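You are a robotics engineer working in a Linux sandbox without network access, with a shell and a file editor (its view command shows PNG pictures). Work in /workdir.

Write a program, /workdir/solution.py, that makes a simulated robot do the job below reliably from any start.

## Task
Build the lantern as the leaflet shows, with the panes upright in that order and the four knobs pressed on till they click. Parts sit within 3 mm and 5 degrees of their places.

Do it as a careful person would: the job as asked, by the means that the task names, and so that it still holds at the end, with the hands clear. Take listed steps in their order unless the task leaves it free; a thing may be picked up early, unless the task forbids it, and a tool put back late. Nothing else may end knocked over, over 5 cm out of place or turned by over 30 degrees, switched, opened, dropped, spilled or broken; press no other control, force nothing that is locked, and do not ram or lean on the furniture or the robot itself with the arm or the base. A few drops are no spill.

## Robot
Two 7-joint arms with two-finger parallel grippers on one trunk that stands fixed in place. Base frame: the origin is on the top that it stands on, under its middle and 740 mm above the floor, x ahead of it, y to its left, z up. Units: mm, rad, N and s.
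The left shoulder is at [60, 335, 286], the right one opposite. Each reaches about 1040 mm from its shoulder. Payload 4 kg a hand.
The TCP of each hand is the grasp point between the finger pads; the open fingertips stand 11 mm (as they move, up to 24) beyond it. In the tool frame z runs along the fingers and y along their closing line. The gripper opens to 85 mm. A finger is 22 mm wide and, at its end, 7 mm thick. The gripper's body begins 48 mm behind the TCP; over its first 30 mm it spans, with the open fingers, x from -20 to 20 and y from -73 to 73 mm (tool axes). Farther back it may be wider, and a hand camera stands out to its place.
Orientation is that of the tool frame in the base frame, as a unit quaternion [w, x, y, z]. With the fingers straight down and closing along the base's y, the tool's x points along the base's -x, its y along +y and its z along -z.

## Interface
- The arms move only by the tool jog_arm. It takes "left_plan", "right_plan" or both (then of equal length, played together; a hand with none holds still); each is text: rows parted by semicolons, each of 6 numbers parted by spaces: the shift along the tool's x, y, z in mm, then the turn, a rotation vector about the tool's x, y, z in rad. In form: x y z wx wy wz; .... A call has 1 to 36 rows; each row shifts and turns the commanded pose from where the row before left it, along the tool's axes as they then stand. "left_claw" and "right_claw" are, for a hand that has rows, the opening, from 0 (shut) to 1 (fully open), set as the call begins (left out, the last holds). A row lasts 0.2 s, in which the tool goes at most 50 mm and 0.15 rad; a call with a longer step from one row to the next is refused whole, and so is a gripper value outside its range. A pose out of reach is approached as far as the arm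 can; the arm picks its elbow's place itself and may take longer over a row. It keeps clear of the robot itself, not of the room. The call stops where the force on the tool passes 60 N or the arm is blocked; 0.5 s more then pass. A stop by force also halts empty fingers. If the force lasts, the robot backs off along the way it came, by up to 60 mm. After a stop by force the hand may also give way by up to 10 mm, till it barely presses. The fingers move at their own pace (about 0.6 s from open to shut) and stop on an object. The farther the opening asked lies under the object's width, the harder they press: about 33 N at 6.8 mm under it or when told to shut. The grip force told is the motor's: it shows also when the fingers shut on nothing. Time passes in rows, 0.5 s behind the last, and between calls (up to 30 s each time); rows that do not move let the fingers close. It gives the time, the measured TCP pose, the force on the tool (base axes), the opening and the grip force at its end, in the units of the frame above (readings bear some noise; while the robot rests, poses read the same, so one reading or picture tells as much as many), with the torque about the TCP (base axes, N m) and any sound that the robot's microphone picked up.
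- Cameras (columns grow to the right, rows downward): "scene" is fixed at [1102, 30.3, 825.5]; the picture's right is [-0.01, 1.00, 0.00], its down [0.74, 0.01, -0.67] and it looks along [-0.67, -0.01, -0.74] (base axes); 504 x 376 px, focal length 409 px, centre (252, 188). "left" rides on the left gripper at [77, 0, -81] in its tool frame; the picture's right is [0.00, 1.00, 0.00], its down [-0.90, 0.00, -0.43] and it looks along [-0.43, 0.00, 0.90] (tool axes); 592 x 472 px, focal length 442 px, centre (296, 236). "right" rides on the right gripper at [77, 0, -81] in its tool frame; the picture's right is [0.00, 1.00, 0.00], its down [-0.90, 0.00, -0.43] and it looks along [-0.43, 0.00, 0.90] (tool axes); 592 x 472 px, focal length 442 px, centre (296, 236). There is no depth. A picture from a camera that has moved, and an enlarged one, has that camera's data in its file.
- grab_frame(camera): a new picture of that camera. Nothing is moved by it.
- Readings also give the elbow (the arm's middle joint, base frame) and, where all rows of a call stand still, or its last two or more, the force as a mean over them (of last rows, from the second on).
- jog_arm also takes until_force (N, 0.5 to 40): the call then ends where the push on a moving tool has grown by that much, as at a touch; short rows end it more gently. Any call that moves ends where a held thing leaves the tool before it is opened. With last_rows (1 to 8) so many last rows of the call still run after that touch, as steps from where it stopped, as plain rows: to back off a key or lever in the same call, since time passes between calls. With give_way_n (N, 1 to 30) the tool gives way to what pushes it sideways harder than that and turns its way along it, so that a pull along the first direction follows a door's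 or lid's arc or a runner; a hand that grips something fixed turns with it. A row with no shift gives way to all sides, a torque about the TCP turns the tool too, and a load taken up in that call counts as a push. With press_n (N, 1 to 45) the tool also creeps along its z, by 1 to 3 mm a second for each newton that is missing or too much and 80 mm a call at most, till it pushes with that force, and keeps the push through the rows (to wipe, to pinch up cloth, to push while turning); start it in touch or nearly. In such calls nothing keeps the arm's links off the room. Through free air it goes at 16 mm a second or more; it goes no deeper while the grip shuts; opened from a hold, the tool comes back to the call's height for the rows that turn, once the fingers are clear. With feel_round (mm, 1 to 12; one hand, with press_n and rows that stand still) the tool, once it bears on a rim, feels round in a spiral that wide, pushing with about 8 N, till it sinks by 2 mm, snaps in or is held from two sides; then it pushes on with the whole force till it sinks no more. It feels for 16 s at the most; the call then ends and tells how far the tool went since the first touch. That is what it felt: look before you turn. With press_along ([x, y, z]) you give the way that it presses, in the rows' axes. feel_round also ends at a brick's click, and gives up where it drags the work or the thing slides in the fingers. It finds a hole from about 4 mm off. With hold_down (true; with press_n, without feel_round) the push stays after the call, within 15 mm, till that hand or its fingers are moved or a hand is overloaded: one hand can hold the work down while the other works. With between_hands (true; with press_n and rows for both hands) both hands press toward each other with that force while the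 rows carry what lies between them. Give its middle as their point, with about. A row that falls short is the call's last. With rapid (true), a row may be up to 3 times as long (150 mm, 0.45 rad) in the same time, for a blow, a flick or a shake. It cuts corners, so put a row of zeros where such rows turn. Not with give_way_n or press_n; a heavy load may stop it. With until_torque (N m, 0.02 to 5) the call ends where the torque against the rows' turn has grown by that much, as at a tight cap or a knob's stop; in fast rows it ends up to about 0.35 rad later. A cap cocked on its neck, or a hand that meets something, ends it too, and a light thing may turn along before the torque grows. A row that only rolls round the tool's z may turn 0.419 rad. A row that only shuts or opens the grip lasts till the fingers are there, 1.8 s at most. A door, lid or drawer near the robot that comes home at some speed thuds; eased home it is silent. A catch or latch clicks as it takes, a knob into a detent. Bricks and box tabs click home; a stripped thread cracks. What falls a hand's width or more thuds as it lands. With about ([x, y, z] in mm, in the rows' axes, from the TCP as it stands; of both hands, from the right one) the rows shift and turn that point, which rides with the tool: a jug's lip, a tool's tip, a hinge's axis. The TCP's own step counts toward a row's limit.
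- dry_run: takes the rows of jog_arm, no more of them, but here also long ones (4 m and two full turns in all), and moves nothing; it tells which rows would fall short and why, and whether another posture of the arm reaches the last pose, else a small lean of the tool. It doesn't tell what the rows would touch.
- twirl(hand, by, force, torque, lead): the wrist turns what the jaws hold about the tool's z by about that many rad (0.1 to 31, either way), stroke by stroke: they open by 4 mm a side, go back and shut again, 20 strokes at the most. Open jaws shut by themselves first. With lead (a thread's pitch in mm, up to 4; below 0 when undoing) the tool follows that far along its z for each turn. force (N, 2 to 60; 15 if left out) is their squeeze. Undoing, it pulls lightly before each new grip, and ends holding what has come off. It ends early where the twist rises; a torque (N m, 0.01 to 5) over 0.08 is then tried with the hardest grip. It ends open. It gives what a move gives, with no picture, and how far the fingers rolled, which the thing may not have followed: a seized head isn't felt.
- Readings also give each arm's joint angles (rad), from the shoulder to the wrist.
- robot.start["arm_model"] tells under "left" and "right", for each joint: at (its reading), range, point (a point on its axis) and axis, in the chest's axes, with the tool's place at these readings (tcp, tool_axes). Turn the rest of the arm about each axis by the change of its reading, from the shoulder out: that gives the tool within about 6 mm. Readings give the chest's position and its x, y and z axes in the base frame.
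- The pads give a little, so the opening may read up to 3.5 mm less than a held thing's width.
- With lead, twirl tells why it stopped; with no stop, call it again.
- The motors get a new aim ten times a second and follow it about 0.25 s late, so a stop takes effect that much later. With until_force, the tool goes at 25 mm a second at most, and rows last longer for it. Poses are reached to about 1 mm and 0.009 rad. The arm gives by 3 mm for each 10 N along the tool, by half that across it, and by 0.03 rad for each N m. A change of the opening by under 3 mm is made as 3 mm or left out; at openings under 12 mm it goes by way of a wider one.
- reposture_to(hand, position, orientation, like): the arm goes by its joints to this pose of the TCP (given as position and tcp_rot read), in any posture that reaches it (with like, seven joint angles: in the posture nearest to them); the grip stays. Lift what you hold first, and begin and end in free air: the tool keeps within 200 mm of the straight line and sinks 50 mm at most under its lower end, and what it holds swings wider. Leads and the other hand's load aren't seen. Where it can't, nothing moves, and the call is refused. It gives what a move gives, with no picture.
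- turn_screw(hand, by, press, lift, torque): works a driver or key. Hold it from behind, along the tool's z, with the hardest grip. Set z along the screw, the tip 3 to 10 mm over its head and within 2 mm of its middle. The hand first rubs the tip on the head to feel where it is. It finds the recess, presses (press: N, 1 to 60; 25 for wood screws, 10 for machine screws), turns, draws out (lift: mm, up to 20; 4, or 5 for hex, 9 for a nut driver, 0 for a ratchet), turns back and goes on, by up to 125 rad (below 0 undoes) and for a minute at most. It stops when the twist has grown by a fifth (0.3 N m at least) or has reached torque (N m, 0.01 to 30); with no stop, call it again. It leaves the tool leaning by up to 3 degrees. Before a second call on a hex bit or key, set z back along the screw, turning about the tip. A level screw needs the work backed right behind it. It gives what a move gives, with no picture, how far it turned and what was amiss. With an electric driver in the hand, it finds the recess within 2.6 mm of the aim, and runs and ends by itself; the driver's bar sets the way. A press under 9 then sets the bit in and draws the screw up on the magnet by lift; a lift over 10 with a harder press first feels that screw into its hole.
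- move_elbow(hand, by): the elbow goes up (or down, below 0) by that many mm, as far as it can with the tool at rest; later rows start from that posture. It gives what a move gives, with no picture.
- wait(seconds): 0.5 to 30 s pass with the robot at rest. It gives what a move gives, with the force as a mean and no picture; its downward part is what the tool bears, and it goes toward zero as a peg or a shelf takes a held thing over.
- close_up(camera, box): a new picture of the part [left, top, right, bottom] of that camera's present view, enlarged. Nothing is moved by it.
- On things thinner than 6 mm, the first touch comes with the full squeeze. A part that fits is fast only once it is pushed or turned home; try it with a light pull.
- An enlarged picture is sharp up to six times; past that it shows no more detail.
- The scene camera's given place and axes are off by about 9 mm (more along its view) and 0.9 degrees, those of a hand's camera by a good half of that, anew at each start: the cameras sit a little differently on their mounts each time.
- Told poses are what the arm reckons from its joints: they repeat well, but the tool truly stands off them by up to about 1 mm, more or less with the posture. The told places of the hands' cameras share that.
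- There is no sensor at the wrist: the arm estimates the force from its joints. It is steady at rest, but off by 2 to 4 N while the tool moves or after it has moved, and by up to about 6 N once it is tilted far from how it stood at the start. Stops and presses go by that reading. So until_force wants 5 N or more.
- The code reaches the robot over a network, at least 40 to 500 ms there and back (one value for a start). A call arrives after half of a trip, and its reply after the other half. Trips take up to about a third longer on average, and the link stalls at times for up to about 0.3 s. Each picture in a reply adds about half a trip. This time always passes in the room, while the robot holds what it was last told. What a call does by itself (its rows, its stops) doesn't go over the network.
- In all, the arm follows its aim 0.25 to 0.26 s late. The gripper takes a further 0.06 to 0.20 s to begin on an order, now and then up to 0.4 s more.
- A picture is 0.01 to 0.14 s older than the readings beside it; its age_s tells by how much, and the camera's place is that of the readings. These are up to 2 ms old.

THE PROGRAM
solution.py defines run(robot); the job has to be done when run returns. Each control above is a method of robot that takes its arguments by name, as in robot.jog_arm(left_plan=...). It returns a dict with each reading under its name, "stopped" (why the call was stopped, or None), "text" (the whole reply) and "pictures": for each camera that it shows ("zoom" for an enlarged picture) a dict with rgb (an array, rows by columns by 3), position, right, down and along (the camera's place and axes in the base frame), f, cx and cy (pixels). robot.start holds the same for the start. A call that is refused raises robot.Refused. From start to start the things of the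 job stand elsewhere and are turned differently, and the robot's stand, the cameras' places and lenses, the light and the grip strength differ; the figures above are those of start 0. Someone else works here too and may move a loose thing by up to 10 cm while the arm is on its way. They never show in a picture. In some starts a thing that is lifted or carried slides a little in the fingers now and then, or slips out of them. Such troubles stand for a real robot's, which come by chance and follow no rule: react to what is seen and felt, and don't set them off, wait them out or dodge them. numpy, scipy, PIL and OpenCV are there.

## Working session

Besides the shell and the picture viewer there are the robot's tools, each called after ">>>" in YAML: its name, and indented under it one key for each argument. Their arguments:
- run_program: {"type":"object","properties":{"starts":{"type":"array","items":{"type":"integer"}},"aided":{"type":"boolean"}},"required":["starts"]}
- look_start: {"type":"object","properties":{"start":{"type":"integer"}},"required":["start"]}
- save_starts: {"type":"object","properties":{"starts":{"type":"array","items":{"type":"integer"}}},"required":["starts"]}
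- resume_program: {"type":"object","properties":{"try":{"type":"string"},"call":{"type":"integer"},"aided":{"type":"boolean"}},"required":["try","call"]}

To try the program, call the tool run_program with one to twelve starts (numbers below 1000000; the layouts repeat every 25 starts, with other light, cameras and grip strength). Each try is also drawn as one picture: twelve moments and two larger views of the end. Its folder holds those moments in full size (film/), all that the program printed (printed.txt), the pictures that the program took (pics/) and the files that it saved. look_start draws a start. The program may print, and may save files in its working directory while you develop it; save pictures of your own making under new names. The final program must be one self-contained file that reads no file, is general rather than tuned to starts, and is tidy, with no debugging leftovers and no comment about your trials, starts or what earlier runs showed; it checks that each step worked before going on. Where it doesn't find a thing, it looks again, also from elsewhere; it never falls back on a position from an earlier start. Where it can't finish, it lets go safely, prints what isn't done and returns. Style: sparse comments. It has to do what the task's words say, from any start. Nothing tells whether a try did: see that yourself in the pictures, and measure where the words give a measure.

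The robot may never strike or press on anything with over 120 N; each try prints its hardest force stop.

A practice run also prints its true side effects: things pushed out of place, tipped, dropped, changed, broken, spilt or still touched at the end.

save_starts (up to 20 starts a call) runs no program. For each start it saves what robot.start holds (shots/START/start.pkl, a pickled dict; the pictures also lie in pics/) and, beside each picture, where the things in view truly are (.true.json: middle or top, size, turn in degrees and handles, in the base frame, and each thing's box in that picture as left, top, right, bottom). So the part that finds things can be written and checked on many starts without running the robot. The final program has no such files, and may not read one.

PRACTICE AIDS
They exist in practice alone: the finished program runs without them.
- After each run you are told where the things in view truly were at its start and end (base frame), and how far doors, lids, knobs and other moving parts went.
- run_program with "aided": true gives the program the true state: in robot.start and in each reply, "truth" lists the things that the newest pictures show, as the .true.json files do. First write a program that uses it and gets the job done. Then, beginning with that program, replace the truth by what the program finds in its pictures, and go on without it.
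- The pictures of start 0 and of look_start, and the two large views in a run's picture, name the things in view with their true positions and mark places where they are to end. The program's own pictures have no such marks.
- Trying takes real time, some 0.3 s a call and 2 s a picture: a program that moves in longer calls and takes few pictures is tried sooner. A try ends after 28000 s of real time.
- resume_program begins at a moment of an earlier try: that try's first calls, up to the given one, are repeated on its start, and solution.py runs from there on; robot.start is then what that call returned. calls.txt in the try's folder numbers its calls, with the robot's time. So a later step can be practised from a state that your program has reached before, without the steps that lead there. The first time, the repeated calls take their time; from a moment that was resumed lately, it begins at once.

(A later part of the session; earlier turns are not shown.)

```bash
cd /workdir && cat src/g_build.py; cat build.py; cat src/dev_log.py src/dev_run.py 2>/dev/null || ls
```

```text
# ---------------------------------------------------------------- building

def sink(shape):
    """How far the part goes down into or onto what holds it."""
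    return {TEALIGHT: RECESS, POST: TENON, FRAME: PIN - BODY, KNOB: PIN - BODY - FRAME_THICK}.get(shape, BODY)


def symmetries(shape):
    count = {TEALIGHT: 24, KNOB: 24, POST: 1, FRAME: 4}.get(shape, 2)
    return [standing((0, 0, 0), 2 * np.pi * k / count) for k in range(count)]


class Builder(Bench):
    def __init__(self, robot):
        super().__init__(robot)
        self.mishaps = (Trouble, robot.Refused)
        self.grasp = None
        self.failures, self.last_seen, self.spots = [], [], []

    def mounted(self, shape, seat):
        """The part of the lantern that sits in this seat, or None."""
        return next((t for t in self.built if t.shape is shape and norm(t.pose.p - (self.built[0].pose @ seat).p) < 15), None)

    def seats(self, shape):
        """The poses in which a part of this shape would be where it belongs."""
        base = self.built[0].pose
        pins = [post and post.pose @ (Z * BODY) for post in (self.mounted(POST, seat) for seat in POST_SEATS)]
        if shape is TEALIGHT:
            seats = [base @ TEALIGHT_SEAT]
        elif shape is POST:
            seats = [base @ seat for seat in POST_SEATS if not self.mounted(POST, seat)]
        elif shape is FRAME:
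            seats = [Pose(np.mean(pins, axis=0), base.R)]
        elif shape is KNOB:
            seats = [Pose(pin + Z * FRAME_THICK, base.R) for pin, seat in zip(pins, KNOB_SEATS) if not self.mounted(KNOB, seat)]
        else:
            first = [k for k, seat in enumerate(PANE_SEATS) if self.mounted(PANES[0], seat)]
            sides = [(k + PANES.index(shape)) % 4 for k in first or range(4)]
            seats = [standing((pins[k] + pins[k - 3]) / 2 - Z * BODY, bearing(pins[k - 3] - pins[k])) for k in sides]
        return [seat @ same for seat in seats for same in symmetries(shape)]

    def sits(self, part):
        """Whether the part is in its seat; a knob need not be pressed home yet."""
        for seat in self.seats(part.shape):
            miss = part.centre - seat @ part.shape.centre
            twist = part.lean if part.shape in (TEALIGHT, KNOB) else twist_between(seat, part.pose)
            high, askew = (5.5, 10) if part.shape is KNOB else (2, 4.5)
            if norm(flat(miss)) < 2.2 and -2.5 < miss[2] < high and twist < askew * DEG:
                return True
        return False

    def free_spots(self):
        """Places on the mat with room round them, the roomiest first."""
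        grid = np.array([(x, y, 0.0) for x in range(200, 900, 20) for y in range(-500, 600, 20)])
        patch = np.vstack([ring(radius, 0)[::4, :3] for radius in (10, 30, 55)])
        grid = grid[coverage(grid[:, None] + patch, 'mat', [self.picture]) > 0.9]
        space = np.min([s.distance(grid + Z * height) for s in self.others() + self.trunk() for height in (10, 150)], axis=0)
        away = norm(grid - self.built[0].centre, axis=1)
        spots = []
        for k in np.argsort(0.15 * away - np.minimum(space, 90)):
            if space[k] > 45 and all(norm(grid[k] - spot) > 70 for spot in spots):
                spots.append(grid[k])
        return spots[:3]

    def stopovers(self, part, grasp):
        """Places, with their costs, to set the part down for a better grasp."""
        shape = part.shape
        if shape is POST or shape in PANES:
            board, stands = (self.boards[1], HOLES) if shape is POST else (self.boards[0], SLOTS)
            poses = [board.pose @ stand @ q for stand in stands for q in QUARTERS[::1 if shape is POST else 2]]
            return [(8, pose) for pose in poses if self.vacant(pose.p[None] + Z * 40, part)[0] and apart(pose, part.pose) > 20]
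        if grasp.tilt is None:
            turns = [(12, part.pose.R)]
        else:
            leans = {TEALIGHT: {0: 0, 15: 2, 30: 4, 45: 7, 135: 18}, KNOB: {0: 0, 15: 5, 85: 9, 150: 18}}.get(shape, {0: 0})
            turns = [(cost, turn(grasp.hand.y * angle * DEG)) for lean, cost in leans.items() for angle in {lean, -lean}]
        return [(4 + cost + rank, standing(spot, yaw * DEG) @ Pose(-Z * (shape.hull @ R[2]).min(), R))
                for cost, R in turns if (R @ grasp.hand.z)[2] < -0.4
                for rank, spot in enumerate(self.spots) for yaw in range(0, 360, 30)]

    def places(self, part, grasp):
        fit_to_mount = grasp.tilt is not None and grasp.tilt <= (20 if part.shape in (TEALIGHT, KNOB) else 50)
        return [(0, seat) for seat in self.seats(part.shape) * fit_to_mount] + self.stopovers(part, grasp)

    def choose(self, shape):
        """A loose part of this shape, freshly seen."""
        def crowding(thing):
            return thing.lean - norm(flat(thing.centre) - self.arms[0].chain.foot) / 500

        for part in sorted((t for t in self.things if t.shape is shape and t not in self.built), key=crowding):
            self.turn_to(part.centre)
            if self.inspect(part):
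                return part
            self.forget(part)
        return self.find(shape, near=self.last_seen[::-1][:2])

    def forget(self, part):
        self.things.remove(part)
        self.last_seen.append(part.centre)

    def planner(self, part):
        fixed = self.others(part) + self.trunk()
        solids = {arm: fixed + idle.solids(self.home(idle)) for arm, idle in zip(self.arms, self.arms[::-1])}
        return Planner(part, solids, self.failures)

    def take(self, part):
        arms = [(0 if arm is self.arm else 2 if arm.calibrated else 5, arm) for arm in self.arms]
        _, arm, grasp, opening = self.planner(part).grasp(arms, lambda arm, grasp: self.places(part, grasp))
        self.use(arm)
        goal = part.pose @ grasp.hand
        self.failures.append(goal)
        self.go(goal.shifted(-STANDOFF * goal.z), opening)
        if fit([part], [arm.look(part.corners)], level(1.2, 0.5), 3.5, self.others(part)) < 0.4:
            raise Trouble(f'the {part.shape.name} is no longer where it was seen')
        goal = part.pose @ grasp.hand
        arm.glide(arm.aiming(goal.shifted(-(STANDOFF - 12) * goal.z)), 6)
        if not arm.allows([arm.aiming(goal)]) or arm.glide(arm.aiming(goal), 4, until_force=8):
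            raise Trouble(f'the fingers did not get round the {part.shape.name}')
        arm.set_width(0)
        if abs(arm.width - grasp.width) > (2 if grasp.tilt is not None else 6):
            arm.set_width(opening)
            raise Trouble(f'the fingers did not close well on the {part.shape.name}')
        slide = (goal.p - arm.tool.p) @ goal.R * (1, 0, 1)
        arm.hold(part, grasp.hand.inv().shifted(slide))
        self.grasp = grasp
        if arm.glide(arm.aim.shifted(Z * 30), 5, until_force=20):
            arm.release(opening)
            raise Trouble(f'the {part.shape.name} is stuck')
        self.failures.pop()

    def watch(self, part, ground):
        """Views of the part and of what it goes into, from the hand and from the front."""
        arm, others = self.arm, self.others(*ground)
        points = np.vstack([part.centre, *(t.corners for t in ground or [part])])
        near = arm.look(points)
        if not ground:
            return [near]
        fit(ground, [near], level(2, 1, 0.1), 6, others)
        if fit(ground, [near], level(0.5, 0.3, 0.3), 1.5, others) < 0.4:
            self.back_off()
            if ground is self.built:
                self.relocate()
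            raise Trouble(f'the {ground[0].shape.name} was not where it had been seen')
        far = self.overview(np.vstack([points, part.corners]), 6)
        return [near, far] if align(far, ground, 0, 0.1, others) else [near]

    def gauge(self, views):
        """Measures how the held part sits in the fingers."""
        arm = self.arm
        part, axes, pivot = arm.load, arm.tool.R.T, arm.tool @ (Z * 12)
        firm = freedom(axes * [[0.7], [0.4], [0.7]], axes * 0.6 * DEG)
        results = []
        for doubt in (0, 1, 2.5):
            trial = copies([part])
            if doubt:
                fit(trial, views, firm * np.c_[[4 * doubt, 1, 5 * doubt, 1, 6 * doubt, 1]], 8 * doubt, self.others(part), pivot)
            fit(trial, views, firm, 2.5, self.others(part), pivot)
            results.append((fit(trial, views, firm / 2, 1.2, self.others(part), pivot) - 0.015 * doubt, trial[0].pose))
        share, pose = max(results, key=lambda result: result[0])
        if share < 0.35:
            raise Trouble(f'the {part.shape.name} is not seen in the fingers')
        arm.hold(part, arm.tool.inv() @ pose)
        hand = arm.grip.inv()
        if apart(hand, self.grasp.hand) > 9:
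            self.grasp = self.grasp._replace(hand=hand, tilt=between(hand.z, -Z) / DEG)
        return share

    def put(self, part):
        """Brings the held part to its seat if the grasp allows, else to a stopover."""
        arm, shape, grasp = self.arm, part.shape, self.grasp
        _, target, opening = self.planner(part).place(arm, grasp, self.places(part, grasp))
        if target is None:
            self.set_down()
            raise Trouble(f'there is no place for the {shape.name}')
        mounting = any(apart(target, seat) < 1 for seat in self.seats(shape))
        ground = self.built if mounting else [self.boards[1]] if shape is POST else [self.boards[0]] if shape in PANES else []
        depth = sink(shape) if mounting else 16 if ground else 0
        top = max([t.corners[:, 2].max() for t in ground], default=0)
        self.failures.append(target @ grasp.hand)
        self.go(target.shifted(Z * (top + 28 - (target @ shape.hull)[:, 2].min())) @ grasp.hand)
        self.failures.pop()
        misses = 0
        for _ in range(14):
            anchor = ground[0].pose if ground else Pose()
            views = self.watch(part, ground)
            if grasp.tilt is not None:
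                self.gauge(views)
            if self.grasp is not grasp:
                raise Trouble(f'the {shape.name} has shifted in the fingers')
            if ground:
                target = ground[0].pose @ anchor.inv() @ target
            if mounting:
                self.follow_posts(views)
                target = min(self.seats(shape), key=lambda seat: apart(seat, target))
            if self.line_up(part, target, depth) or not ground:
                if self.lower(part, target.shifted(flat(rng.normal(0, 0.1 * misses, 3))), depth):
                    break
                misses += 1
        else:
            raise Trouble(f'the {shape.name} does not go in')
        arm.release(opening)
        arm.glide(arm.aim.shifted(-STANDOFF * arm.aim.z), 10, 2)
        if mounting:
            views = self.watch(part, ground)
            fit([part], views, loose(0.8, 0.7), 3, self.others(part))
            return fit([part], views, loose(0.4, 0.5), 1.5, self.others(part)) > 0.4 and self.sits(part)
        return False

    def follow_posts(self, views):
        """Until the frame is on, the posts have a little play."""
        for post in (t for t in self.built if t.shape is POST and not self.mounted(FRAME, FRAME_SEAT)):
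            trial = copies([post])
            twists = freedom([X * 0.3, Y * 0.3], np.diag([0.2, 0.2, 1]) * DEG)
            if fit(trial, views, twists, 1.5, self.others(post), post.pose.p) > 0.5:
                post.pose = trial[0].pose

    def line_up(self, part, target, depth):
        """Brings the part just over its place. Tells whether it was nearly there already."""
        arm = self.arm
        over = target.shifted(Z * (depth + 5))
        twist = swing(part.pose.z, target.z) if part.shape in (TEALIGHT, KNOB) else target.R @ part.pose.R.T
        askew = norm(rotvec(twist)) > (0.5 if part.shape in PANES else 1.0) * DEG
        if not askew and norm(flat(over.p - part.pose.p)) < 1.5 and abs(over.p - part.pose.p)[2] < 3:
            return True
        goal = arm.aiming(Pose(over.p, twist @ part.pose.R if askew else part.pose.R) @ arm.grip.inv())
        above = goal.shifted(Z * max(arm.aim.p[2] - goal.p[2], 3))
        if arm.jog(arm.way(above, 4) + arm.way(goal, 4, above) + [goal] * 2, until_force=8):
            arm.glide(arm.aim.shifted(Z * 10), 4, 2)
        return False

    def lower(self, part, target, depth):
        """Lowers the part till it bears. If that is short of its place, lifts it again and gives False."""
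        arm = self.arm
        goal = arm.aiming(arm.tool.shifted(target.p - part.pose.p))
        heights = np.r_[depth + 7, np.arange(depth + 7, depth - 5, -1.3), np.arange(depth - 5, 7, -9), np.arange(min(7, depth - 5), -4, -1)]
        arm.jog([goal.shifted(Z * height) for height in heights if height > -3.5], until_force=7)
        short = part.pose.p[2] - target.p[2]
        if short < (depth - 1.5 if part.shape is KNOB and depth else 1.8 if depth else 6):
            return True
        arm.glide(arm.aim.shifted(Z * (depth + 6 - min(short, depth))), 4, 2)
        return False

    def press(self, knob):
        """Presses a knob down its pin with the shut fingertips, till it clicks."""
        self.turn_to(knob.centre)
        arm = self.arm

        def touching(R, gap):
            return Pose(knob.pose @ (Z * KNOB_HEIGHT) - R @ Z * fingertip(0) + Z * gap, R)

        reach, angle = arm.chain.polar(knob.pose)[:2]
        turns = [arm.chain.from_polar([reach, angle, 0, 0, -lean * DEG, 0]).R for lean in (0, 10, 20, 30)]
        R = next((R for R in turns if self.can_stand(touching(R, 30))), turns[-1])
        self.go(touching(R, 30), 0)
        self.watch(knob, self.built)
        if not arm.glide(arm.aiming(touching(R, -7)), 2.5, until_force=7):
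            raise Trouble('a knob was not felt on its pin')
        for force in (25, 35, 45):
            arm.jog([arm.aim] * 6, press_n=force, press_along=(-Z @ arm.tool.R).tolist())
            if self.all_clicked():
                break
        arm.glide(arm.aim.shifted(Z * 35), 10, 2)
        knob.pose = standing(flat(knob.pose.p) + Z * (self.built[0].pose @ KNOB_SEATS[0]).p[2])
        trial = copies([knob])
        share = fit(trial, self.watch(knob, self.built), loose(1, 1), 3, self.others(knob))
        if not self.all_clicked() and (share < 0.5 or trial[0].centre[2] > knob.centre[2] + 1):
            raise Trouble('a knob does not click')

    def all_clicked(self):
        return sum(arm.clicks for arm in self.arms) >= sum(t.shape is KNOB for t in self.built)

    def set_down(self):
        """Lays what the hand holds on a free spot of the mat, however it is held."""
        arm = self.arm
        for spot in self.spots:
            reach, angle = arm.chain.polar(Pose(spot))[:2]
            tool = arm.chain.from_polar([reach, angle, 170, 0, 0, 0])
            if self.can_stand(tool) and arm.travel(tool, self.obstacles()):
                break
        arm.glide(arm.aim.shifted(Z * (20 - arm.aim.p[2])), 5, 0, until_force=7)
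        arm.release(arm.width + 15)

    def back_off(self):
        arm = self.arm
        if arm.dropped:
            self.forget(arm.dropped)
            arm.dropped = None
        way = Z if arm.load else -arm.tool.z
        for _ in range(5):
            if clearance(arm.bulk(), [arm.tool], self.others(arm.load))[0] > 15:
                break
            if arm.glide(arm.aim.shifted(way * 30), 5, until_force=20):
                break

    def persist(self, step, tries):
        for _ in range(tries):
            try:
                self.back_off()
                return step()
            except self.mishaps as mishap:
                why = str(mishap)
        raise Trouble(why)

    def mount(self, shape):
        def attempt():
            self.spots = self.free_spots()
            part = self.arm.load
            if part is None:
                part = self.choose(shape)
                if self.sits(part):
                    return part
                self.take(part)
            if not self.put(part):
                raise Trouble(f'the {shape.name} does not sit in its place')
            return part

        self.failures, self.last_seen = [], []
        self.built.append(self.persist(attempt, 14))

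    def build(self):
        for shape in STEPS[len(self.built) - 1:]:
            self.mount(shape)
            for knob in [t for t in self.built[::-1] if t.shape is KNOB]:
                if not self.all_clicked():
                    self.persist(lambda: self.press(knob), 3)

    def leave(self):
        if self.arm.load:
            self.set_down()
            self.back_off()
        self.go(self.home(self.arm))


def run(robot):
    builder = Builder(robot)
    try:
        builder.unfold()
        builder.persist(builder.survey, 4)
        builder.build()
        print('The lantern is built.')
    except builder.mishaps as mishap:
        left = [shape.name for shape in STEPS[max(len(builder.built) - 1, 0):]]
        print(f'Not done: {mishap}. Still to be mounted: {", ".join(left) or "nothing"}.')
    try:
        builder.persist(builder.leave, 3)
    except Trouble as trouble:
        print(f'The arm was not parked: {trouble}.')
import sys,glob,base64,zlib
src=''.join(open(f).read() for f in sorted(glob.glob('src/*.py')))
args=sys.argv[1:]
if args[:1]==['dev']:
    state=args[1:]; args=['dev_log.py','dev_run.py']
    src+='\n\nimport base64, zlib\nRESUME = '+('zlib.decompress(base64.b64decode(%r))'%base64.b64encode(zlib.compress(open(state[0],'rb').read())) if state else 'None')+'\n'
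for f in args: src+='\n\n'+open(f).read()
open('solution.py','w').write(src)
compile(src,'solution.py','exec')
build.py
core.py
dev_data.py
dev_log.py
dev_run.py
ed.py
lg.sh
lib0.py
meas.py
mont.py
old_geom.py
pics
runs
shots
show.py
solution.py
src
src_bak1
start0
t.py
tk.py
tr.py
v
```

```bash
cd /workdir && sed -n 280,320p src/c_vision.py; cat dev_log.py dev_run.py core.py lg.sh ed.py; ls runs shots
```

```text
def calibrate(camera, things, views, others=()):
    """Finds the camera's mount from views of things that stood still. Gives the mismatch (mm) of each view."""
    first = things[0].pose
    seen = []
    for view in views:
        trial = copies(things)
        fit(trial, [view], level(6, 2, 4), 14, others)
        fit(trial, [view], loose(2, 0.5), 4, others)
        share = fit(trial, [view], loose(1, 0.5), 2, others)
        edges = visible(trial, view, others)[:, :3]
        if share > 0.4:
            seen.append((view, trial[0].pose.local(edges), view.project(edges)))
    if len(seen) < 4:
        return None

    def misses(x):
        camera.mount = Pose().twisted(x[:6])
        pose = first.twisted(np.r_[x[6:8], -first.p[2], 0, 0, x[8]])
        return pose, [(v.project(pose @ p) - pixels).ravel() * norm(v.pose.p - pose.p) / v.f / len(p) ** 0.5
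                      for v, p, pixels in seen]

    doubt = np.r_[[5] * 3, [0.01] * 3, 50, 50, 1]
    x = least_squares(lambda x: np.concatenate(misses(x)[1] + [0.1 * x / doubt]), np.zeros(9), x_scale=doubt).x
    pose, left = misses(x)
    displace(things, pose @ first.inv())
    return np.array([norm(miss) for miss in left])


def align(view, things, shift, angle, others=()):
    """Corrects the place of the view's camera so that it sees the things where they are known to be."""
    eye, trial = view.pose, copies(things)
    reach = 2.5 * angle * DEG * norm(eye.p - things[0].centre)
    share = fit(trial, [view], freedom(turns=eye.R.T * angle * DEG), reach, others, eye.p)
    if shift:
        share = fit(trial, [view], loose(shift, shift / 20), 2 * shift, others)
    if share > 0.3:
        view.camera.mount = view.told.inv() @ things[0].pose @ trial[0].pose.inv() @ eye
    return share > 0.3
import pickle, time
np.set_printoptions(suppress=True, linewidth=200, precision=2)
_views = []
_LOG = open('log.txt', 'w')
_state = {'truth': None, 'calls': 0, 't': 0}
def note(*a):
    print('[c%d t%.0f v%d]' % (_state['calls'], _state['t'], len(_views) - 1), *a, file=_LOG, flush=True)
def _keep(view, extra=None):
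    P = view.told
    pic = dict(position=P.p, right=P.x, down=P.y, along=P.z, f=view.f, cx=view.middle[0] + .5, cy=view.middle[1] + .5)
    pickle.dump(dict(pic=pic, png=cv2.imencode('.png', view.rgb)[1], cam=view.camera.name, mount=(view.camera.mount.p, view.camera.mount.R), truth=_state['truth'], extra=extra,
                     blockers=[(s.kind, s.pose.p, s.pose.R, s.half) for s in view.blockers]), open('view%03d.pkl' % len(_views), 'wb'))
    view.number = len(_views)
    _views.append(0)
def desc(t): return 'None' if t is None else '%s c%s yaw%.1f lean%.1f/%.0f'%(t.shape.name,t.centre.round(1),bearing(t.pose.x)/DEG,t.lean/DEG,bearing(t.pose.z)/DEG)
def hook(owner, name, after):
    f = owner[name] if isinstance(owner, dict) else getattr(owner, name)
    def g(*a, **k):
        r = f(*a, **k); after(r, *a, **k); return r
    owner.__setitem__(name, g) if isinstance(owner, dict) else setattr(owner, name, g)
def _world():
    b = _state['bench']
    return dict(things=[(t.shape.name, t.pose.p, t.pose.R, t in b.built, t is b.arm.load) for t in b.things], tool=(b.arm.tool.p, b.arm.tool.R), width=b.arm.width, call=_state['calls'])
hook(Bench, '__init__', lambda r, b, *a: _state.update(bench=b))
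hook(Arm, 'look', lambda v, *a, **k: _keep(v, _world()))
hook(Bench, 'overview', lambda v, *a, **k: _keep(v, _world()))
hook(globals(), 'likeliest', lambda r, g, v, o: note('  likeliest', len(g), desc(r[0]), round(r[1], 2), r[0] and round(filled(r[0], v, o), 2)))
hook(globals(), 'calibrate', lambda r, c, t, *a: note('  calibrate', r, c.mount.p, rotvec(c.mount.R) / DEG, desc(t[0])))
hook(globals(), 'align', lambda r, v, *a: r or note('  align failed'))
hook(Bench, 'inspect', lambda r, b, t, *a, **k: note('inspect', r, desc(t)))
hook(Bench, 'sightings', lambda r, *a, **k: note('sightings', [desc(t) for t in r[:4]]))
hook(Arm, 'travel', lambda r, a, g, *x, **k: r or note('  no way to', a.chain.polar(g)))
hook(Trouble, '__init__', lambda r, e, *a: note('TROUBLE', *a))
class Spy:
    def __init__(s, robot): s.r = robot; s.start = robot.start; s.Refused = robot.Refused
    def __getattr__(s, n):
        def call(**k):
            _state['calls'] += 1
            r = getattr(s.r, n)(**k)
            _state['t'] = r.get('t', _state['t'])
            if r.get('truth'): _state['truth'] = r['truth']
            odd = [l for l in r['text'].split('\n') if not l.startswith(('t:', 'left_', 'right_', 'chest', 'left joints', 'right joints', 'taken', 'every row', 'stops so far')) and 'of its own' not in l]
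            if odd or r['stopped']: note('   ', n, str(r['stopped']).replace('the force on the tool changed by as much as was asked; the commanded pose now lies on the row\'s line, as far along as the tool got', 'touch'), [o[:230] for o in odd if str(r['stopped']) not in o])
            return r
        return call
def _off(part, t):
    d = t.inv() @ part.pose
    return d.p, rotvec(d.R) / DEG
hook(Planner, 'grasp', lambda r, p, *a: note('plan', round(r.cost, 2), r.arm.name, 'tilt', r.grasp.tilt, r.grasp.hand.p, r.opening, r.arm.chain.polar(p.part.pose @ r.grasp.hand), 'cpu', round(time.process_time())))
hook(Builder, 'take', lambda r, b, p: note('took', desc(p), 'width', b.arm.width))
hook(Builder, 'gauge', lambda r, b, v: note('  gauge', len(v), round(r, 2), (b.arm.grip @ b.grasp.hand) @ (Z * 12) - Z * 12, rotvec((b.arm.grip @ b.grasp.hand).R) / DEG))
_line_up = Builder.line_up
def line_up(b, p, t, d):
    note('  off', *_off(p, t), 'drift', b.arm.drifts[-1], len(b.arm.drifts)); return _line_up(b, p, t, d)
Builder.line_up = line_up
hook(Builder, 'watch', lambda r, b, p, g: g and note('  watch', len(r), desc(g[0]), [round(fit(copies(g), [v], level(.01, .01, .01), 1, b.others(*g)), 2) for v in r]))
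hook(Builder, 'lower', lambda r, b, p, t, d: note('  lower', r, *_off(p, t)))
hook(Builder, 'press', lambda r, b, *a: note('PRESSED', b.all_clicked()))
hook(Builder, 'put', lambda r, b, p: note('PUT', r, desc(p), *_off(p, min(b.seats(p.shape), key=lambda s: apart(s, p.pose)))))
hook(Arm, 'jog', lambda r, a, p, w=None, **k: 'press_n' in k and note('  pressed', k['press_n'], a.tool.p, a.reply[a.name + '_wrist_force'], a.width))
hook(Arm, 'travel', lambda r, a, g, *x, **k: r and apart(a.tool, g) > 4 and note('  arrived off', a.tool.p - g.p, twist_between(a.tool, g)))
def _save(r, b, *a):
    S = dict(things=[(t.shape.name, t.pose.p, t.pose.R) for t in b.things], built=[b.things.index(t) for t in b.built], boards=[b.things.index(t) for t in b.boards], arm=b.arms.index(b.arm),
             arms=[(a.camera.mount.p, a.camera.mount.R, a.calibrated, a.offsets, a.aim.p, a.aim.R, {k: v for k, v in a.reply.items() if k != 'pictures'}) for a in b.arms], scene=(b.scene.mount.p, b.scene.mount.R), picture=b.picture.rgb,
             start=b.arm.robot.start, calls=_state['calls'])
    pickle.dump(S, open('state%04d.pkl' % _state['calls'], 'wb')); note('STATE', len(b.built))
hook(Builder, 'mount', _save); hook(Bench, 'survey', _save)
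_run = run
def run(robot):
    robot = Spy(robot)
    if RESUME:
        S = pickle.loads(RESUME); robot.start = S['start']; _state['calls'] = S['calls']
        def survey(b):
            names = {s.name: s for s in STEPS + [BASE, LEAFLET, POST_BOARD, PANE_BOARD]}
            b.things = [Thing(names[n], Pose(p, R)) for n, p, R in S['things']]
            b.built, b.boards, b.arm, b.unknown = [b.things[k] for k in S['built']], [b.things[k] for k in S['boards']], b.arms[S['arm']], 0
            for a, (p, R, c, o, ap, aR, reply) in zip(b.arms, S['arms']):
                a.camera.mount, a.calibrated, a.offsets, a.aim = Pose(p, R), c, o, Pose(ap, aR); a.read(reply); a.clicks = 0
            b.arm.clicks = max(0, sum(t.shape is KNOB for t in b.built) - 1)
            b.scene.mount = Pose(*S['scene']); b.picture = b.scene.sight.without([]); b.picture.rgb = S['picture']
        Builder.survey, Builder.unfold = survey, lambda b: None
    try: _run(robot)
    except Exception:
        import traceback; note(traceback.format_exc()); print(traceback.format_exc()[-700:])
    note('END cpu', time.process_time())
import glob,pickle,sys
for _f in sorted(glob.glob('/workdir/src/*.py')): exec(compile(open(_f).read(),_f,'exec'))
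np.set_printoptions(suppress=True,linewidth=200,precision=2)
from mont import mont
class Cam0(Camera):
    def __init__(s,name): s.name=name; s.mount=Pose()
def load_view(f,cams):
    d=pickle.load(open(f,'rb')); cam=cams.setdefault(d['cam'],Cam0(d['cam']))
    d['pic']['rgb']=cv2.imdecode(d['png'],1)
    v=View(d['pic'],cam); v.blockers=[Solid(k,Pose(p,R),h) for k,p,R,h in d['blockers']]; v.info=d; v.mount=Pose(*d['mount']); return v
def load_run(n,start=None,which=None):
    run=glob.glob('/workdir/runs/%03d_*%s'%(n,'' if start is None else 'start%d'%start))[0]; cams={}
    V=[load_view(f,cams) for f in (sorted(glob.glob(run+'/view*.pkl')) if which is None else [run+'/view%03d.pkl'%i for i in which])]
    for v in V: v.camera.mount=v.mount
    return V
def draw(v,things,others=(),k=1,im=None,col=(0,0,255)):
    if im is None: im=cv2.resize(v.rgb[:,:,::-1],None,fx=k,fy=k,interpolation=cv2.INTER_CUBIC)
    if things:
        for u in v.project(visible(things,v,others)[:,:3]): cv2.circle(im,tuple(np.round(((u+.5)*k-.5)*16).astype(int)),12,col,-1,cv2.LINE_AA,4)
    return im
def desc(t): return '%s c%s yaw%.1f lean%.1f'%(t.shape.name,t.centre.round(1),bearing(t.pose.x)/DEG,t.lean/DEG)
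def truths(V):
    out=[]
    for v in V:
        for t in v.info['truth'] or []:
            if not any(o['name']==t['name'] and o['centre']==t['centre'] for o in out): out.append(t)
    return out
def cal12(s):
    V=load_run(12,s); T=truths(V); t=[t for t in T if 'base' in t['name']][0]
    b=Thing(BASE,standing(flat(t['centre']),t['yaw']*DEG))
    for _ in range(2): calibrate(V[1].camera,[b],V[7:12])
    return V,T,b
SHAPES={s.name:s for s in [BASE,POST,FRAME,TEALIGHT,KNOB,POST_BOARD,PANE_BOARD,POST_RACK,PANE_RACK,LEAFLET]+PANES}
def world(v):
    out=[]
    for n,p,R,built,held in v.info['extra']['things']:
        t=Thing(SHAPES[n],Pose(p,R)); t.built=built; t.held=held; out.append(t)
    return out
class FakeRobot:
    class Refused(Exception): pass
    def __init__(s,start): s.start=pickle.load(open('/workdir/shots/%d/start.pkl'%start,'rb'))
def builder(n,s,i,shot=None):
    v=load_run(n,s,[i])[0]; b=Builder(FakeRobot(s%25 if shot is None else shot)); b.things=world(v); b.built=[t for t in b.things if t.built]; b.built.sort(key=lambda t:t.shape is not BASE)
    b.boards=[t for t in b.things if t.shape in (PANE_BOARD,POST_BOARD)]; b.unknown=0; b.picture=load_run(n,s,[0])[0]
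    for a in b.arms: a.aim=a.tool=b.home(a); a.joints=a.chain.posture(a.tool)
    return b
#!/bin/bash
# lg.sh run start : main events
grep 'plan\|PUT\|TROUBLE\|PRESSED\|heard\|inspect False\|lower False\|END\|Error\|stopped.*[^h] \[' /workdir/runs/$(printf %03d $1)_start$2/log.txt | cut -c1-${3:-150}
def rep(f,a,b,n=1):
    p='/workdir/'+(f if '.' in f else 'src/'+[x for x in __import__('os').listdir('/workdir/src') if x.startswith(f+'_')][0])
    s=open(p).read(); assert s.count(a)==n,(f,s.count(a),a[:80]); open(p,'w').write(s.replace(a,b))
def repdef(f,name,b):
    """replace a def (method or function) by name"""
    import re
    p='/workdir/src/'+[x for x in __import__('os').listdir('/workdir/src') if x.startswith(f+'_')][0]
    L=open(p).read().split('\n'); ks=[k for k,l in enumerate(L) if re.match(r'\s*def %s\('%name,l) and len(l)-len(l.lstrip())<=4]; assert len(ks)==1,(name,ks)
    k=ks[0]; ind=len(L[k])-len(L[k].lstrip()); e=k+1
    while e<len(L) and (not L[e].strip() or len(L[e])-len(L[e].lstrip())>ind): e+=1
    while not L[e-1].strip(): e-=1
    if b: L[k:e]=b.strip('\n').split('\n')
    else: del L[k:e+(1 if ind else 2)]
    open(p,'w').write('\n'.join(L))
runs:
003_start0
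004_start0
007_start2
008_start0
009_start0
010_start0
011_start0
012_start13
012_start17
012_start22
012_start24
012_start6
012_start9
013_start24
014_start4
014_start5
015_start4
016_start1
016_start18
016_start5
016_start7
016_start8
016_start9

shots:
0
1
10
11
12
13
14
15
16
17
18
19
2
20
21
22
23
24
25
26
27
28
3
31
33
34
35
36
37
39
4
41
42
43
44
45
5
51
52
53
56
58
59
6
60
61
62
64
66
67
68
69
7
70
8
9
93
```

View /workdir/start0/pics/000_scene.png

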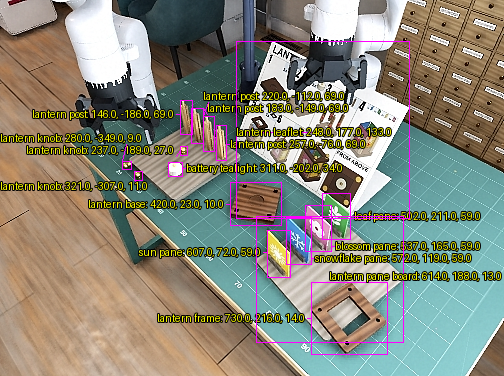

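```bash
cd /workdir && rm -rf src_bak2 && cp -r src src_bak2 && head -c 1500 runs/016_start1/calls.txt; echo; grep -n "claw" runs/016_start1/calls.txt | sed -n 14,22p | cut -c1-260; grep -h "measured one" runs/016_*/log.txt | cut -c1-330 | sort | uniq | head -8; grep -h "did not arrive\|arrived off" runs/016_start5/log.txt | head; grep -n "pressed" -A3 runs/016_start5/log.txt | head -20 | cut -c1-250
```

```text
1 1.0 s jog_arm
2 2.2 s jog_arm
3 3.2 s jog_arm
4 4.5 s jog_arm
5 12.4 s reposture_to
6 20.3 s reposture_to
7 20.5 s grab_frame
8 21.6 s dry_run
9 25.4 s jog_arm
10 25.6 s close_up
11 25.9 s dry_run
12 29.3 s jog_arm
13 29.4 s close_up
14 35.2 s dry_run
15 38.5 s jog_arm
16 38.6 s close_up
17 38.9 s dry_run
18 41.7 s jog_arm
19 41.8 s close_up
20 42.1 s dry_run
21 46.3 s jog_arm
22 46.4 s close_up
23 46.7 s dry_run
24 49.9 s jog_arm
25 50.0 s close_up
26 50.2 s dry_run
27 53.7 s jog_arm
28 53.8 s close_up
29 54.1 s dry_run
30 57.3 s jog_arm
31 57.4 s close_up
32 59.5 s dry_run
33 62.9 s jog_arm
34 63.1 s close_up
35 63.3 s dry_run
36 67.4 s jog_arm
37 67.5 s close_up
38 73.8 s dry_run
39 77.8 s jog_arm
40 78.0 s close_up
41 79.4 s dry_run
42 83.0 s jog_arm
43 83.1 s close_up
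44 91.0 s dry_run
45 94.3 s jog_arm
46 94.5 s close_up
47 94.8 s dry_run
48 102.6 s jog_arm
49 104.3 s jog_arm
50 104.4 s close_up
51 108.5 s dry_run
52 112.5 s jog_arm
53 112.6 s close_up
54 114.2 s jog_arm
55 114.3 s dry_run
56 117.2 s jog_arm
57 119.0 s jog_arm
58 120.8 s jog_arm
59 122.8 s jog_arm
60 123.1 s dry_run
61 125.0 s jog_arm
62 125.1 s close_up
63 125.4 s dry_run
64 128.0 s jog_arm
65 128.1 s close_up
66 132.2 s dry_run
67 137.1 s jog_arm
68 137.2 s close_up
69 138.6 s jog_arm
70 138.7 s dry_run
71 141.5 s jog_arm
72 143.3 s jog_arm
73 145.0 s jog_arm
74 147.2 s jog_arm
75 147.5 s dry_run
76 150.2 s jog_arm
77 150.3 s close_up
78 150.6 s dry_run
79 153.4 s jog_arm
80 153.6 s close_up
81 183.
[c178 t431 v46]     jog_arm stopped in row 29 (left hand): the force on the tool passed its limit at 60 N (the readings are from after the stop); the commanded pose is now the measured one []
[c178 t431 v46] TROUBLE the left arm did not arrive (stopped in row 29 (left hand): the force on the tool passed its limit at 60 N (the readings are from after the stop); the commanded pose is now the measured one)
[c360 t765 v101]     jog_arm stopped in row 10 (right hand): the held thing left the tool; the commanded pose is now the measured one ['heard: thud']
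[c81 t169 v21]     jog_arm stopped in row 19 (left hand): the held thing left the tool; the commanded pose is now the measured one []
[c539 t1031 v201] TROUBLE the right arm did not arrive (None)
[c581 t1098 v215] TROUBLE the right arm did not arrive (None)
[c622 t1164 v230] TROUBLE the right arm did not arrive (None)
[c686 t1286 v252] TROUBLE the right arm did not arrive (None)
363:[c534 t1024 v199]   pressed 25 [381.45  84.76 176.  ] [-0.6, -2.2, 25.3] 0.0
364-[c537 t1026 v201]   watch 2 base c[434.8  58.6   8.6] yaw-158.8 lean0.0/0 [0.58, 0.75]
365-[c537 t1026 v201] PRESSED True
366-[c539 t1031 v201] TROUBLE the right arm did not arrive (None)
--
386:[c574 t1088 v213]   pressed 25 [492.55  39.09 176.83] [-0.5, -2.5, 25.4] 0.0
387-[c575 t1090 v213]     jog_arm None ['heard: snap']
388:[c575 t1090 v213]   pressed 35 [493.95  39.69 175.83] [-2.4, -4.5, 34.3] 0.0
389-[c578 t1091 v215]   watch 2 base c[435.4  58.7   8.8] yaw-158.9 lean0.0/0 [0.65, 0.77]
390-[c578 t1091 v215] PRESSED True
391-[c581 t1098 v215] TROUBLE the right arm did not arrive (None)
--
412:[c616 t1149 v227]   pressed 25 [412.56   5.42 176.16] [-1.1, -2.8, 25.5] 0.0
413-[c619 t1151 v229]   watch 2 base c[434.8  58.5   8.7] yaw-158.9 lean0.0/0 [0.55, 0.74]
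414-[c619 t1151 v229] PRESSED True
415-[c619 t1151 v229] sightings []
--
456:[c679 t1273 v250]   pressed 25 [461.14 117.43 177.02] [-2.5, -2.6, 24.3] 0.0
457-[c680 t1274 v250]     jog_arm None ['heard: snap']
458:[c680 t1274 v250]   pressed 35 [462.04 117.93 175.62] [-0.5, -2.4, 35.5] 0.0
```

```bash
cd /workdir && cat > t.py <<'E'
import pickle,glob
for s in (1,5,7,8,9,18):
    W=[]
    for f in sorted(glob.glob(f'runs/016_start{s}/view*.pkl')):
        w=pickle.load(open(f,'rb'))['extra']['width']
        if w not in W: W.append(w)
    print(s,W)
E
python3 t.py; grep -n "" runs/016_start9/log.txt | sed -n 20,75p | cut -c1-220
```

```text
1 [85.1, 51.1, 84.7, 50.7]
5 [85.1, 51.1, 36.3, 50.7, 84.7, 30.0, 15.9, 29.6, 30.3, 16.6, 3.0, 17.8, 38.1, 24.1, 33.3, 33.7, 19.2, 0.0, 34.0, 18.9]
7 [85.1, 51.3, 36.1, 50.8, 29.7, 16.1, 29.9, 30.4, 16.7, 2.9, 84.7, 17.2, 16.5, 37.6, 24.0, 38.1, 33.2, 19.1, 0.0, 33.7, 18.7]
8 [85.1, 51.2, 35.8, 29.4, 16.0, 30.1, 16.6, 2.9, 84.8, 16.3, 38.4, 24.0, 38.1, 33.3, 19.2, 0.0, 18.9, 33.9, 33.6]
9 [85.3, 51.2, 35.9, 36.4, 30.4, 16.1, 29.9, 29.6, 84.8]
18 [85.1, 51.2, 36.5, 30.4, 16.0, 30.1, 84.8, 16.3, 2.9, 16.8, 17.6, 17.3, 38.1, 24.0, 33.3, 18.9, 0.0]
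20:[c44 t91 v12] inspect True post rack c[ 249.9 -209.3   67.4] yaw0.0 lean0.0/0
21:[c44 t91 v12] sightings ['tealight c[ 430.8 -262.7   15.3] yaw-96.9 lean140.0/173']
22:[c44 t91 v12] sightings ['knob c[ 126.6 -148.    19.7] yaw-121.1 lean0.0/0', 'knob c[ 214.8 -202.1   26.7] yaw-63.9 lean0.0/0', 'knob c[ 265.5 -200.3   27.3] yaw37.8 lean140.0/-52', 'knob c[ 199.  -267.5   20.3] yaw20
23:[c44 t91 v12] STATE 1
24:[c50 t107 v14]   likeliest 3 tealight c[ 430.9 -262.2   14.6] yaw-165.2 lean136.5/173 0.7 0.84
25:[c50 t107 v14]   likeliest 3 tealight c[ 430.9 -262.2   14.6] yaw-165.1 lean136.5/173 0.7 0.84
26:[c50 t107 v14] inspect True tealight c[ 430.9 -262.2   14.6] yaw-165.1 lean136.5/173
27:[c50 t107 v14] plan 21.87 left tilt 105 [17.75 -0.    6.24] 51 [698.83  -1.02  32.76   0.59  -0.1   -2.09] cpu 35
28:[c71 t152 v20]   calibrate [0.14 0.14 0.09 0.15 0.22 0.15] [-2.85 -0.84  1.7 ] [ 0.05  0.16 -0.19] base c[ 478.2 -180.4    9.7] yaw70.2 lean0.0/0
29:[c71 t152 v20]   calibrate [0.14 0.14 0.09 0.15 0.22 0.15] [-2.85 -0.84  1.7 ] [ 0.05  0.16 -0.19] base c[ 478.2 -180.4    9.7] yaw70.2 lean0.0/0
30:[c79 t164 v21] took tealight c[ 429.3 -263.1   44.2] yaw-165.6 lean136.3/173 width 36.4
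31:[c81 t169 v21]     jog_arm stopped in row 19 (left hand): the held thing left the tool; the commanded pose is now the measured one []
32:[c81 t169 v21] TROUBLE the tealight slipped out of the fingers
33:[c81 t169 v21] sightings []
34:[c87 t177 v23] sightings ['tealight c[ 594.  -223.9   15.1] yaw147.5 lean0.0/0', 'tealight c[ 358.8 -272.2   18.3] yaw88.7 lean90.0/-1']
35:[c93 t184 v25]   likeliest 3 tealight c[ 594.1 -217.9   13.7] yaw114.5 lean138.8/96 0.63 0.9
36:[c93 t184 v25]   likeliest 3 tealight c[ 594.2 -218.    14.1] yaw115.4 lean135.6/96 0.62 0.9
37:[c93 t184 v25] inspect True tealight c[ 594.2 -218.    14.1] yaw115.4 lean135.6/96
38:[c93 t184 v25] plan 16.92 right tilt 90 [18.38 -0.    5.5 ] 51 [542.06   0.22  33.43  -0.8   -0.18   1.56] cpu 50
39:[c96 t207 v25]   no way to [535.06   0.29  67.37  -0.81  -0.13   1.5 ]
40:[c96 t207 v25] TROUBLE the right arm found no free way
41:[c102 t217 v27]   likeliest 3 tealight c[ 595.  -217.4   14.5] yaw115.5 lean135.2/96 0.71 0.83
42:[c102 t217 v27]   likeliest 3 tealight c[ 595.  -217.4   14.5] yaw115.6 lean135.2/96 0.71 0.83
43:[c102 t217 v27] inspect True tealight c[ 595.  -217.4   14.5] yaw115.6 lean135.2/96
44:[c102 t217 v27] plan 15.59 right tilt 90 [15.38 -0.    5.5 ] 51 [543.51   0.22  31.86  -0.8   -0.19  -1.58] cpu 64
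45:[c102 t217 v27]   no way to [536.34   0.28  66.06  -0.81  -0.13  -1.64]
46:[c102 t217 v27] TROUBLE the right arm found no free way
47:[c108 t235 v29]   likeliest 3 tealight c[ 594.9 -217.4   14.5] yaw115.5 lean135.9/100 0.68 0.89
48:[c108 t235 v29]   likeliest 3 tealight c[ 594.9 -217.4   14.4] yaw115.5 lean135.9/100 0.69 0.89
49:[c108 t235 v29] inspect True tealight c[ 594.9 -217.4   14.4] yaw115.5 lean135.9/100
50:[c108 t235 v29] plan 18.01 right tilt 105 [14.85 -0.    7.02] 51 [543.91   0.22  30.38  -0.54  -0.18   1.63] cpu 76
51:[c108 t235 v29]   no way to [536.07   0.26  72.58  -0.55  -0.15   1.58]
52:[c108 t235 v29] TROUBLE the right arm found no free way
53:[c114 t254 v31]   likeliest 3 tealight c[ 595.2 -216.9   14.2] yaw115.5 lean135.3/96 0.7 0.89
54:[c114 t254 v31]   likeliest 3 tealight c[ 595.2 -216.9   14.2] yaw115.5 lean135.3/96 0.7 0.88
55:[c114 t254 v31] inspect True tealight c[ 595.2 -216.9   14.2] yaw115.5 lean135.3/96
56:[c114 t254 v31] plan 19.54 right tilt 90 [15.38 -0.    5.5 ] 51 [543.82   0.22  31.52  -0.8   -0.19  -1.58] cpu 90
57:[c114 t254 v31]   no way to [536.7    0.28  65.64  -0.81  -0.13  -1.65]
58:[c114 t254 v31] TROUBLE the right arm found no free way
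59:[c120 t273 v33]   likeliest 3 tealight c[ 595.2 -216.9   14.1] yaw115.5 lean135.2/96 0.69 0.69
60:[c120 t273 v33]   likeliest 3 tealight c[ 595.2 -216.9   14.1] yaw115.5 lean135.2/96 0.69 0.69
61:[c120 t273 v33] inspect True tealight c[ 595.2 -216.9   14.1] yaw115.5 lean135.2/96
62:[c120 t273 v33] plan 20.75 right tilt 90 [18.38 -0.    5.5 ] 51 [543.31   0.22  33.48  -0.8   -0.18   1.56] cpu 102
63:[c120 t273 v33]   no way to [536.33   0.29  67.6   -0.81  -0.13   1.49]
64:[c120 t273 v33] TROUBLE the right arm found no free way
65:[c126 t292 v35]   likeliest 3 tealight c[ 595.3 -217.    14.2] yaw-159.8 lean135.3/96 0.7 0.88
66:[c126 t292 v35]   likeliest 3 tealight c[ 595.3 -217.    14.2] yaw-159.8 lean135.3/96 0.7 0.89
67:[c126 t292 v35] inspect True tealight c[ 595.3 -217.    14.2] yaw-159.8 lean135.3/96
68:[c126 t292 v35] plan 21.09 right tilt 105 [-3.84 14.35  7.02] 51 [546.52   0.22  30.38  -0.53  -0.02   1.5 ] cpu 115
69:[c126 t292 v35]   no way to [545.93   0.26  73.43  -0.53   0.     1.45]
70:[c126 t292 v35] TROUBLE the right arm found no free way
71:[c132 t311 v37]   likeliest 2 tealight c[ 595.  -217.5   14.4] yaw-158.6 lean136.3/98 0.71 0.93
72:[c132 t311 v37]   likeliest 3 tealight c[ 595.  -217.5   14.4] yaw-158.6 lean136.3/98 0.71 0.93
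73:[c132 t311 v37] inspect True tealight c[ 595.  -217.5   14.4] yaw-158.6 lean136.3/98
74:[c132 t311 v37] plan 22.44 right tilt 90 [ 0.   15.38  5.5 ] 51 [542.28   0.22  31.44  -0.8   -0.3   -1.51] cpu 129
75:[c132 t311 v37]   no way to [530.38   0.28  64.21  -0.82  -0.24  -1.58]
```

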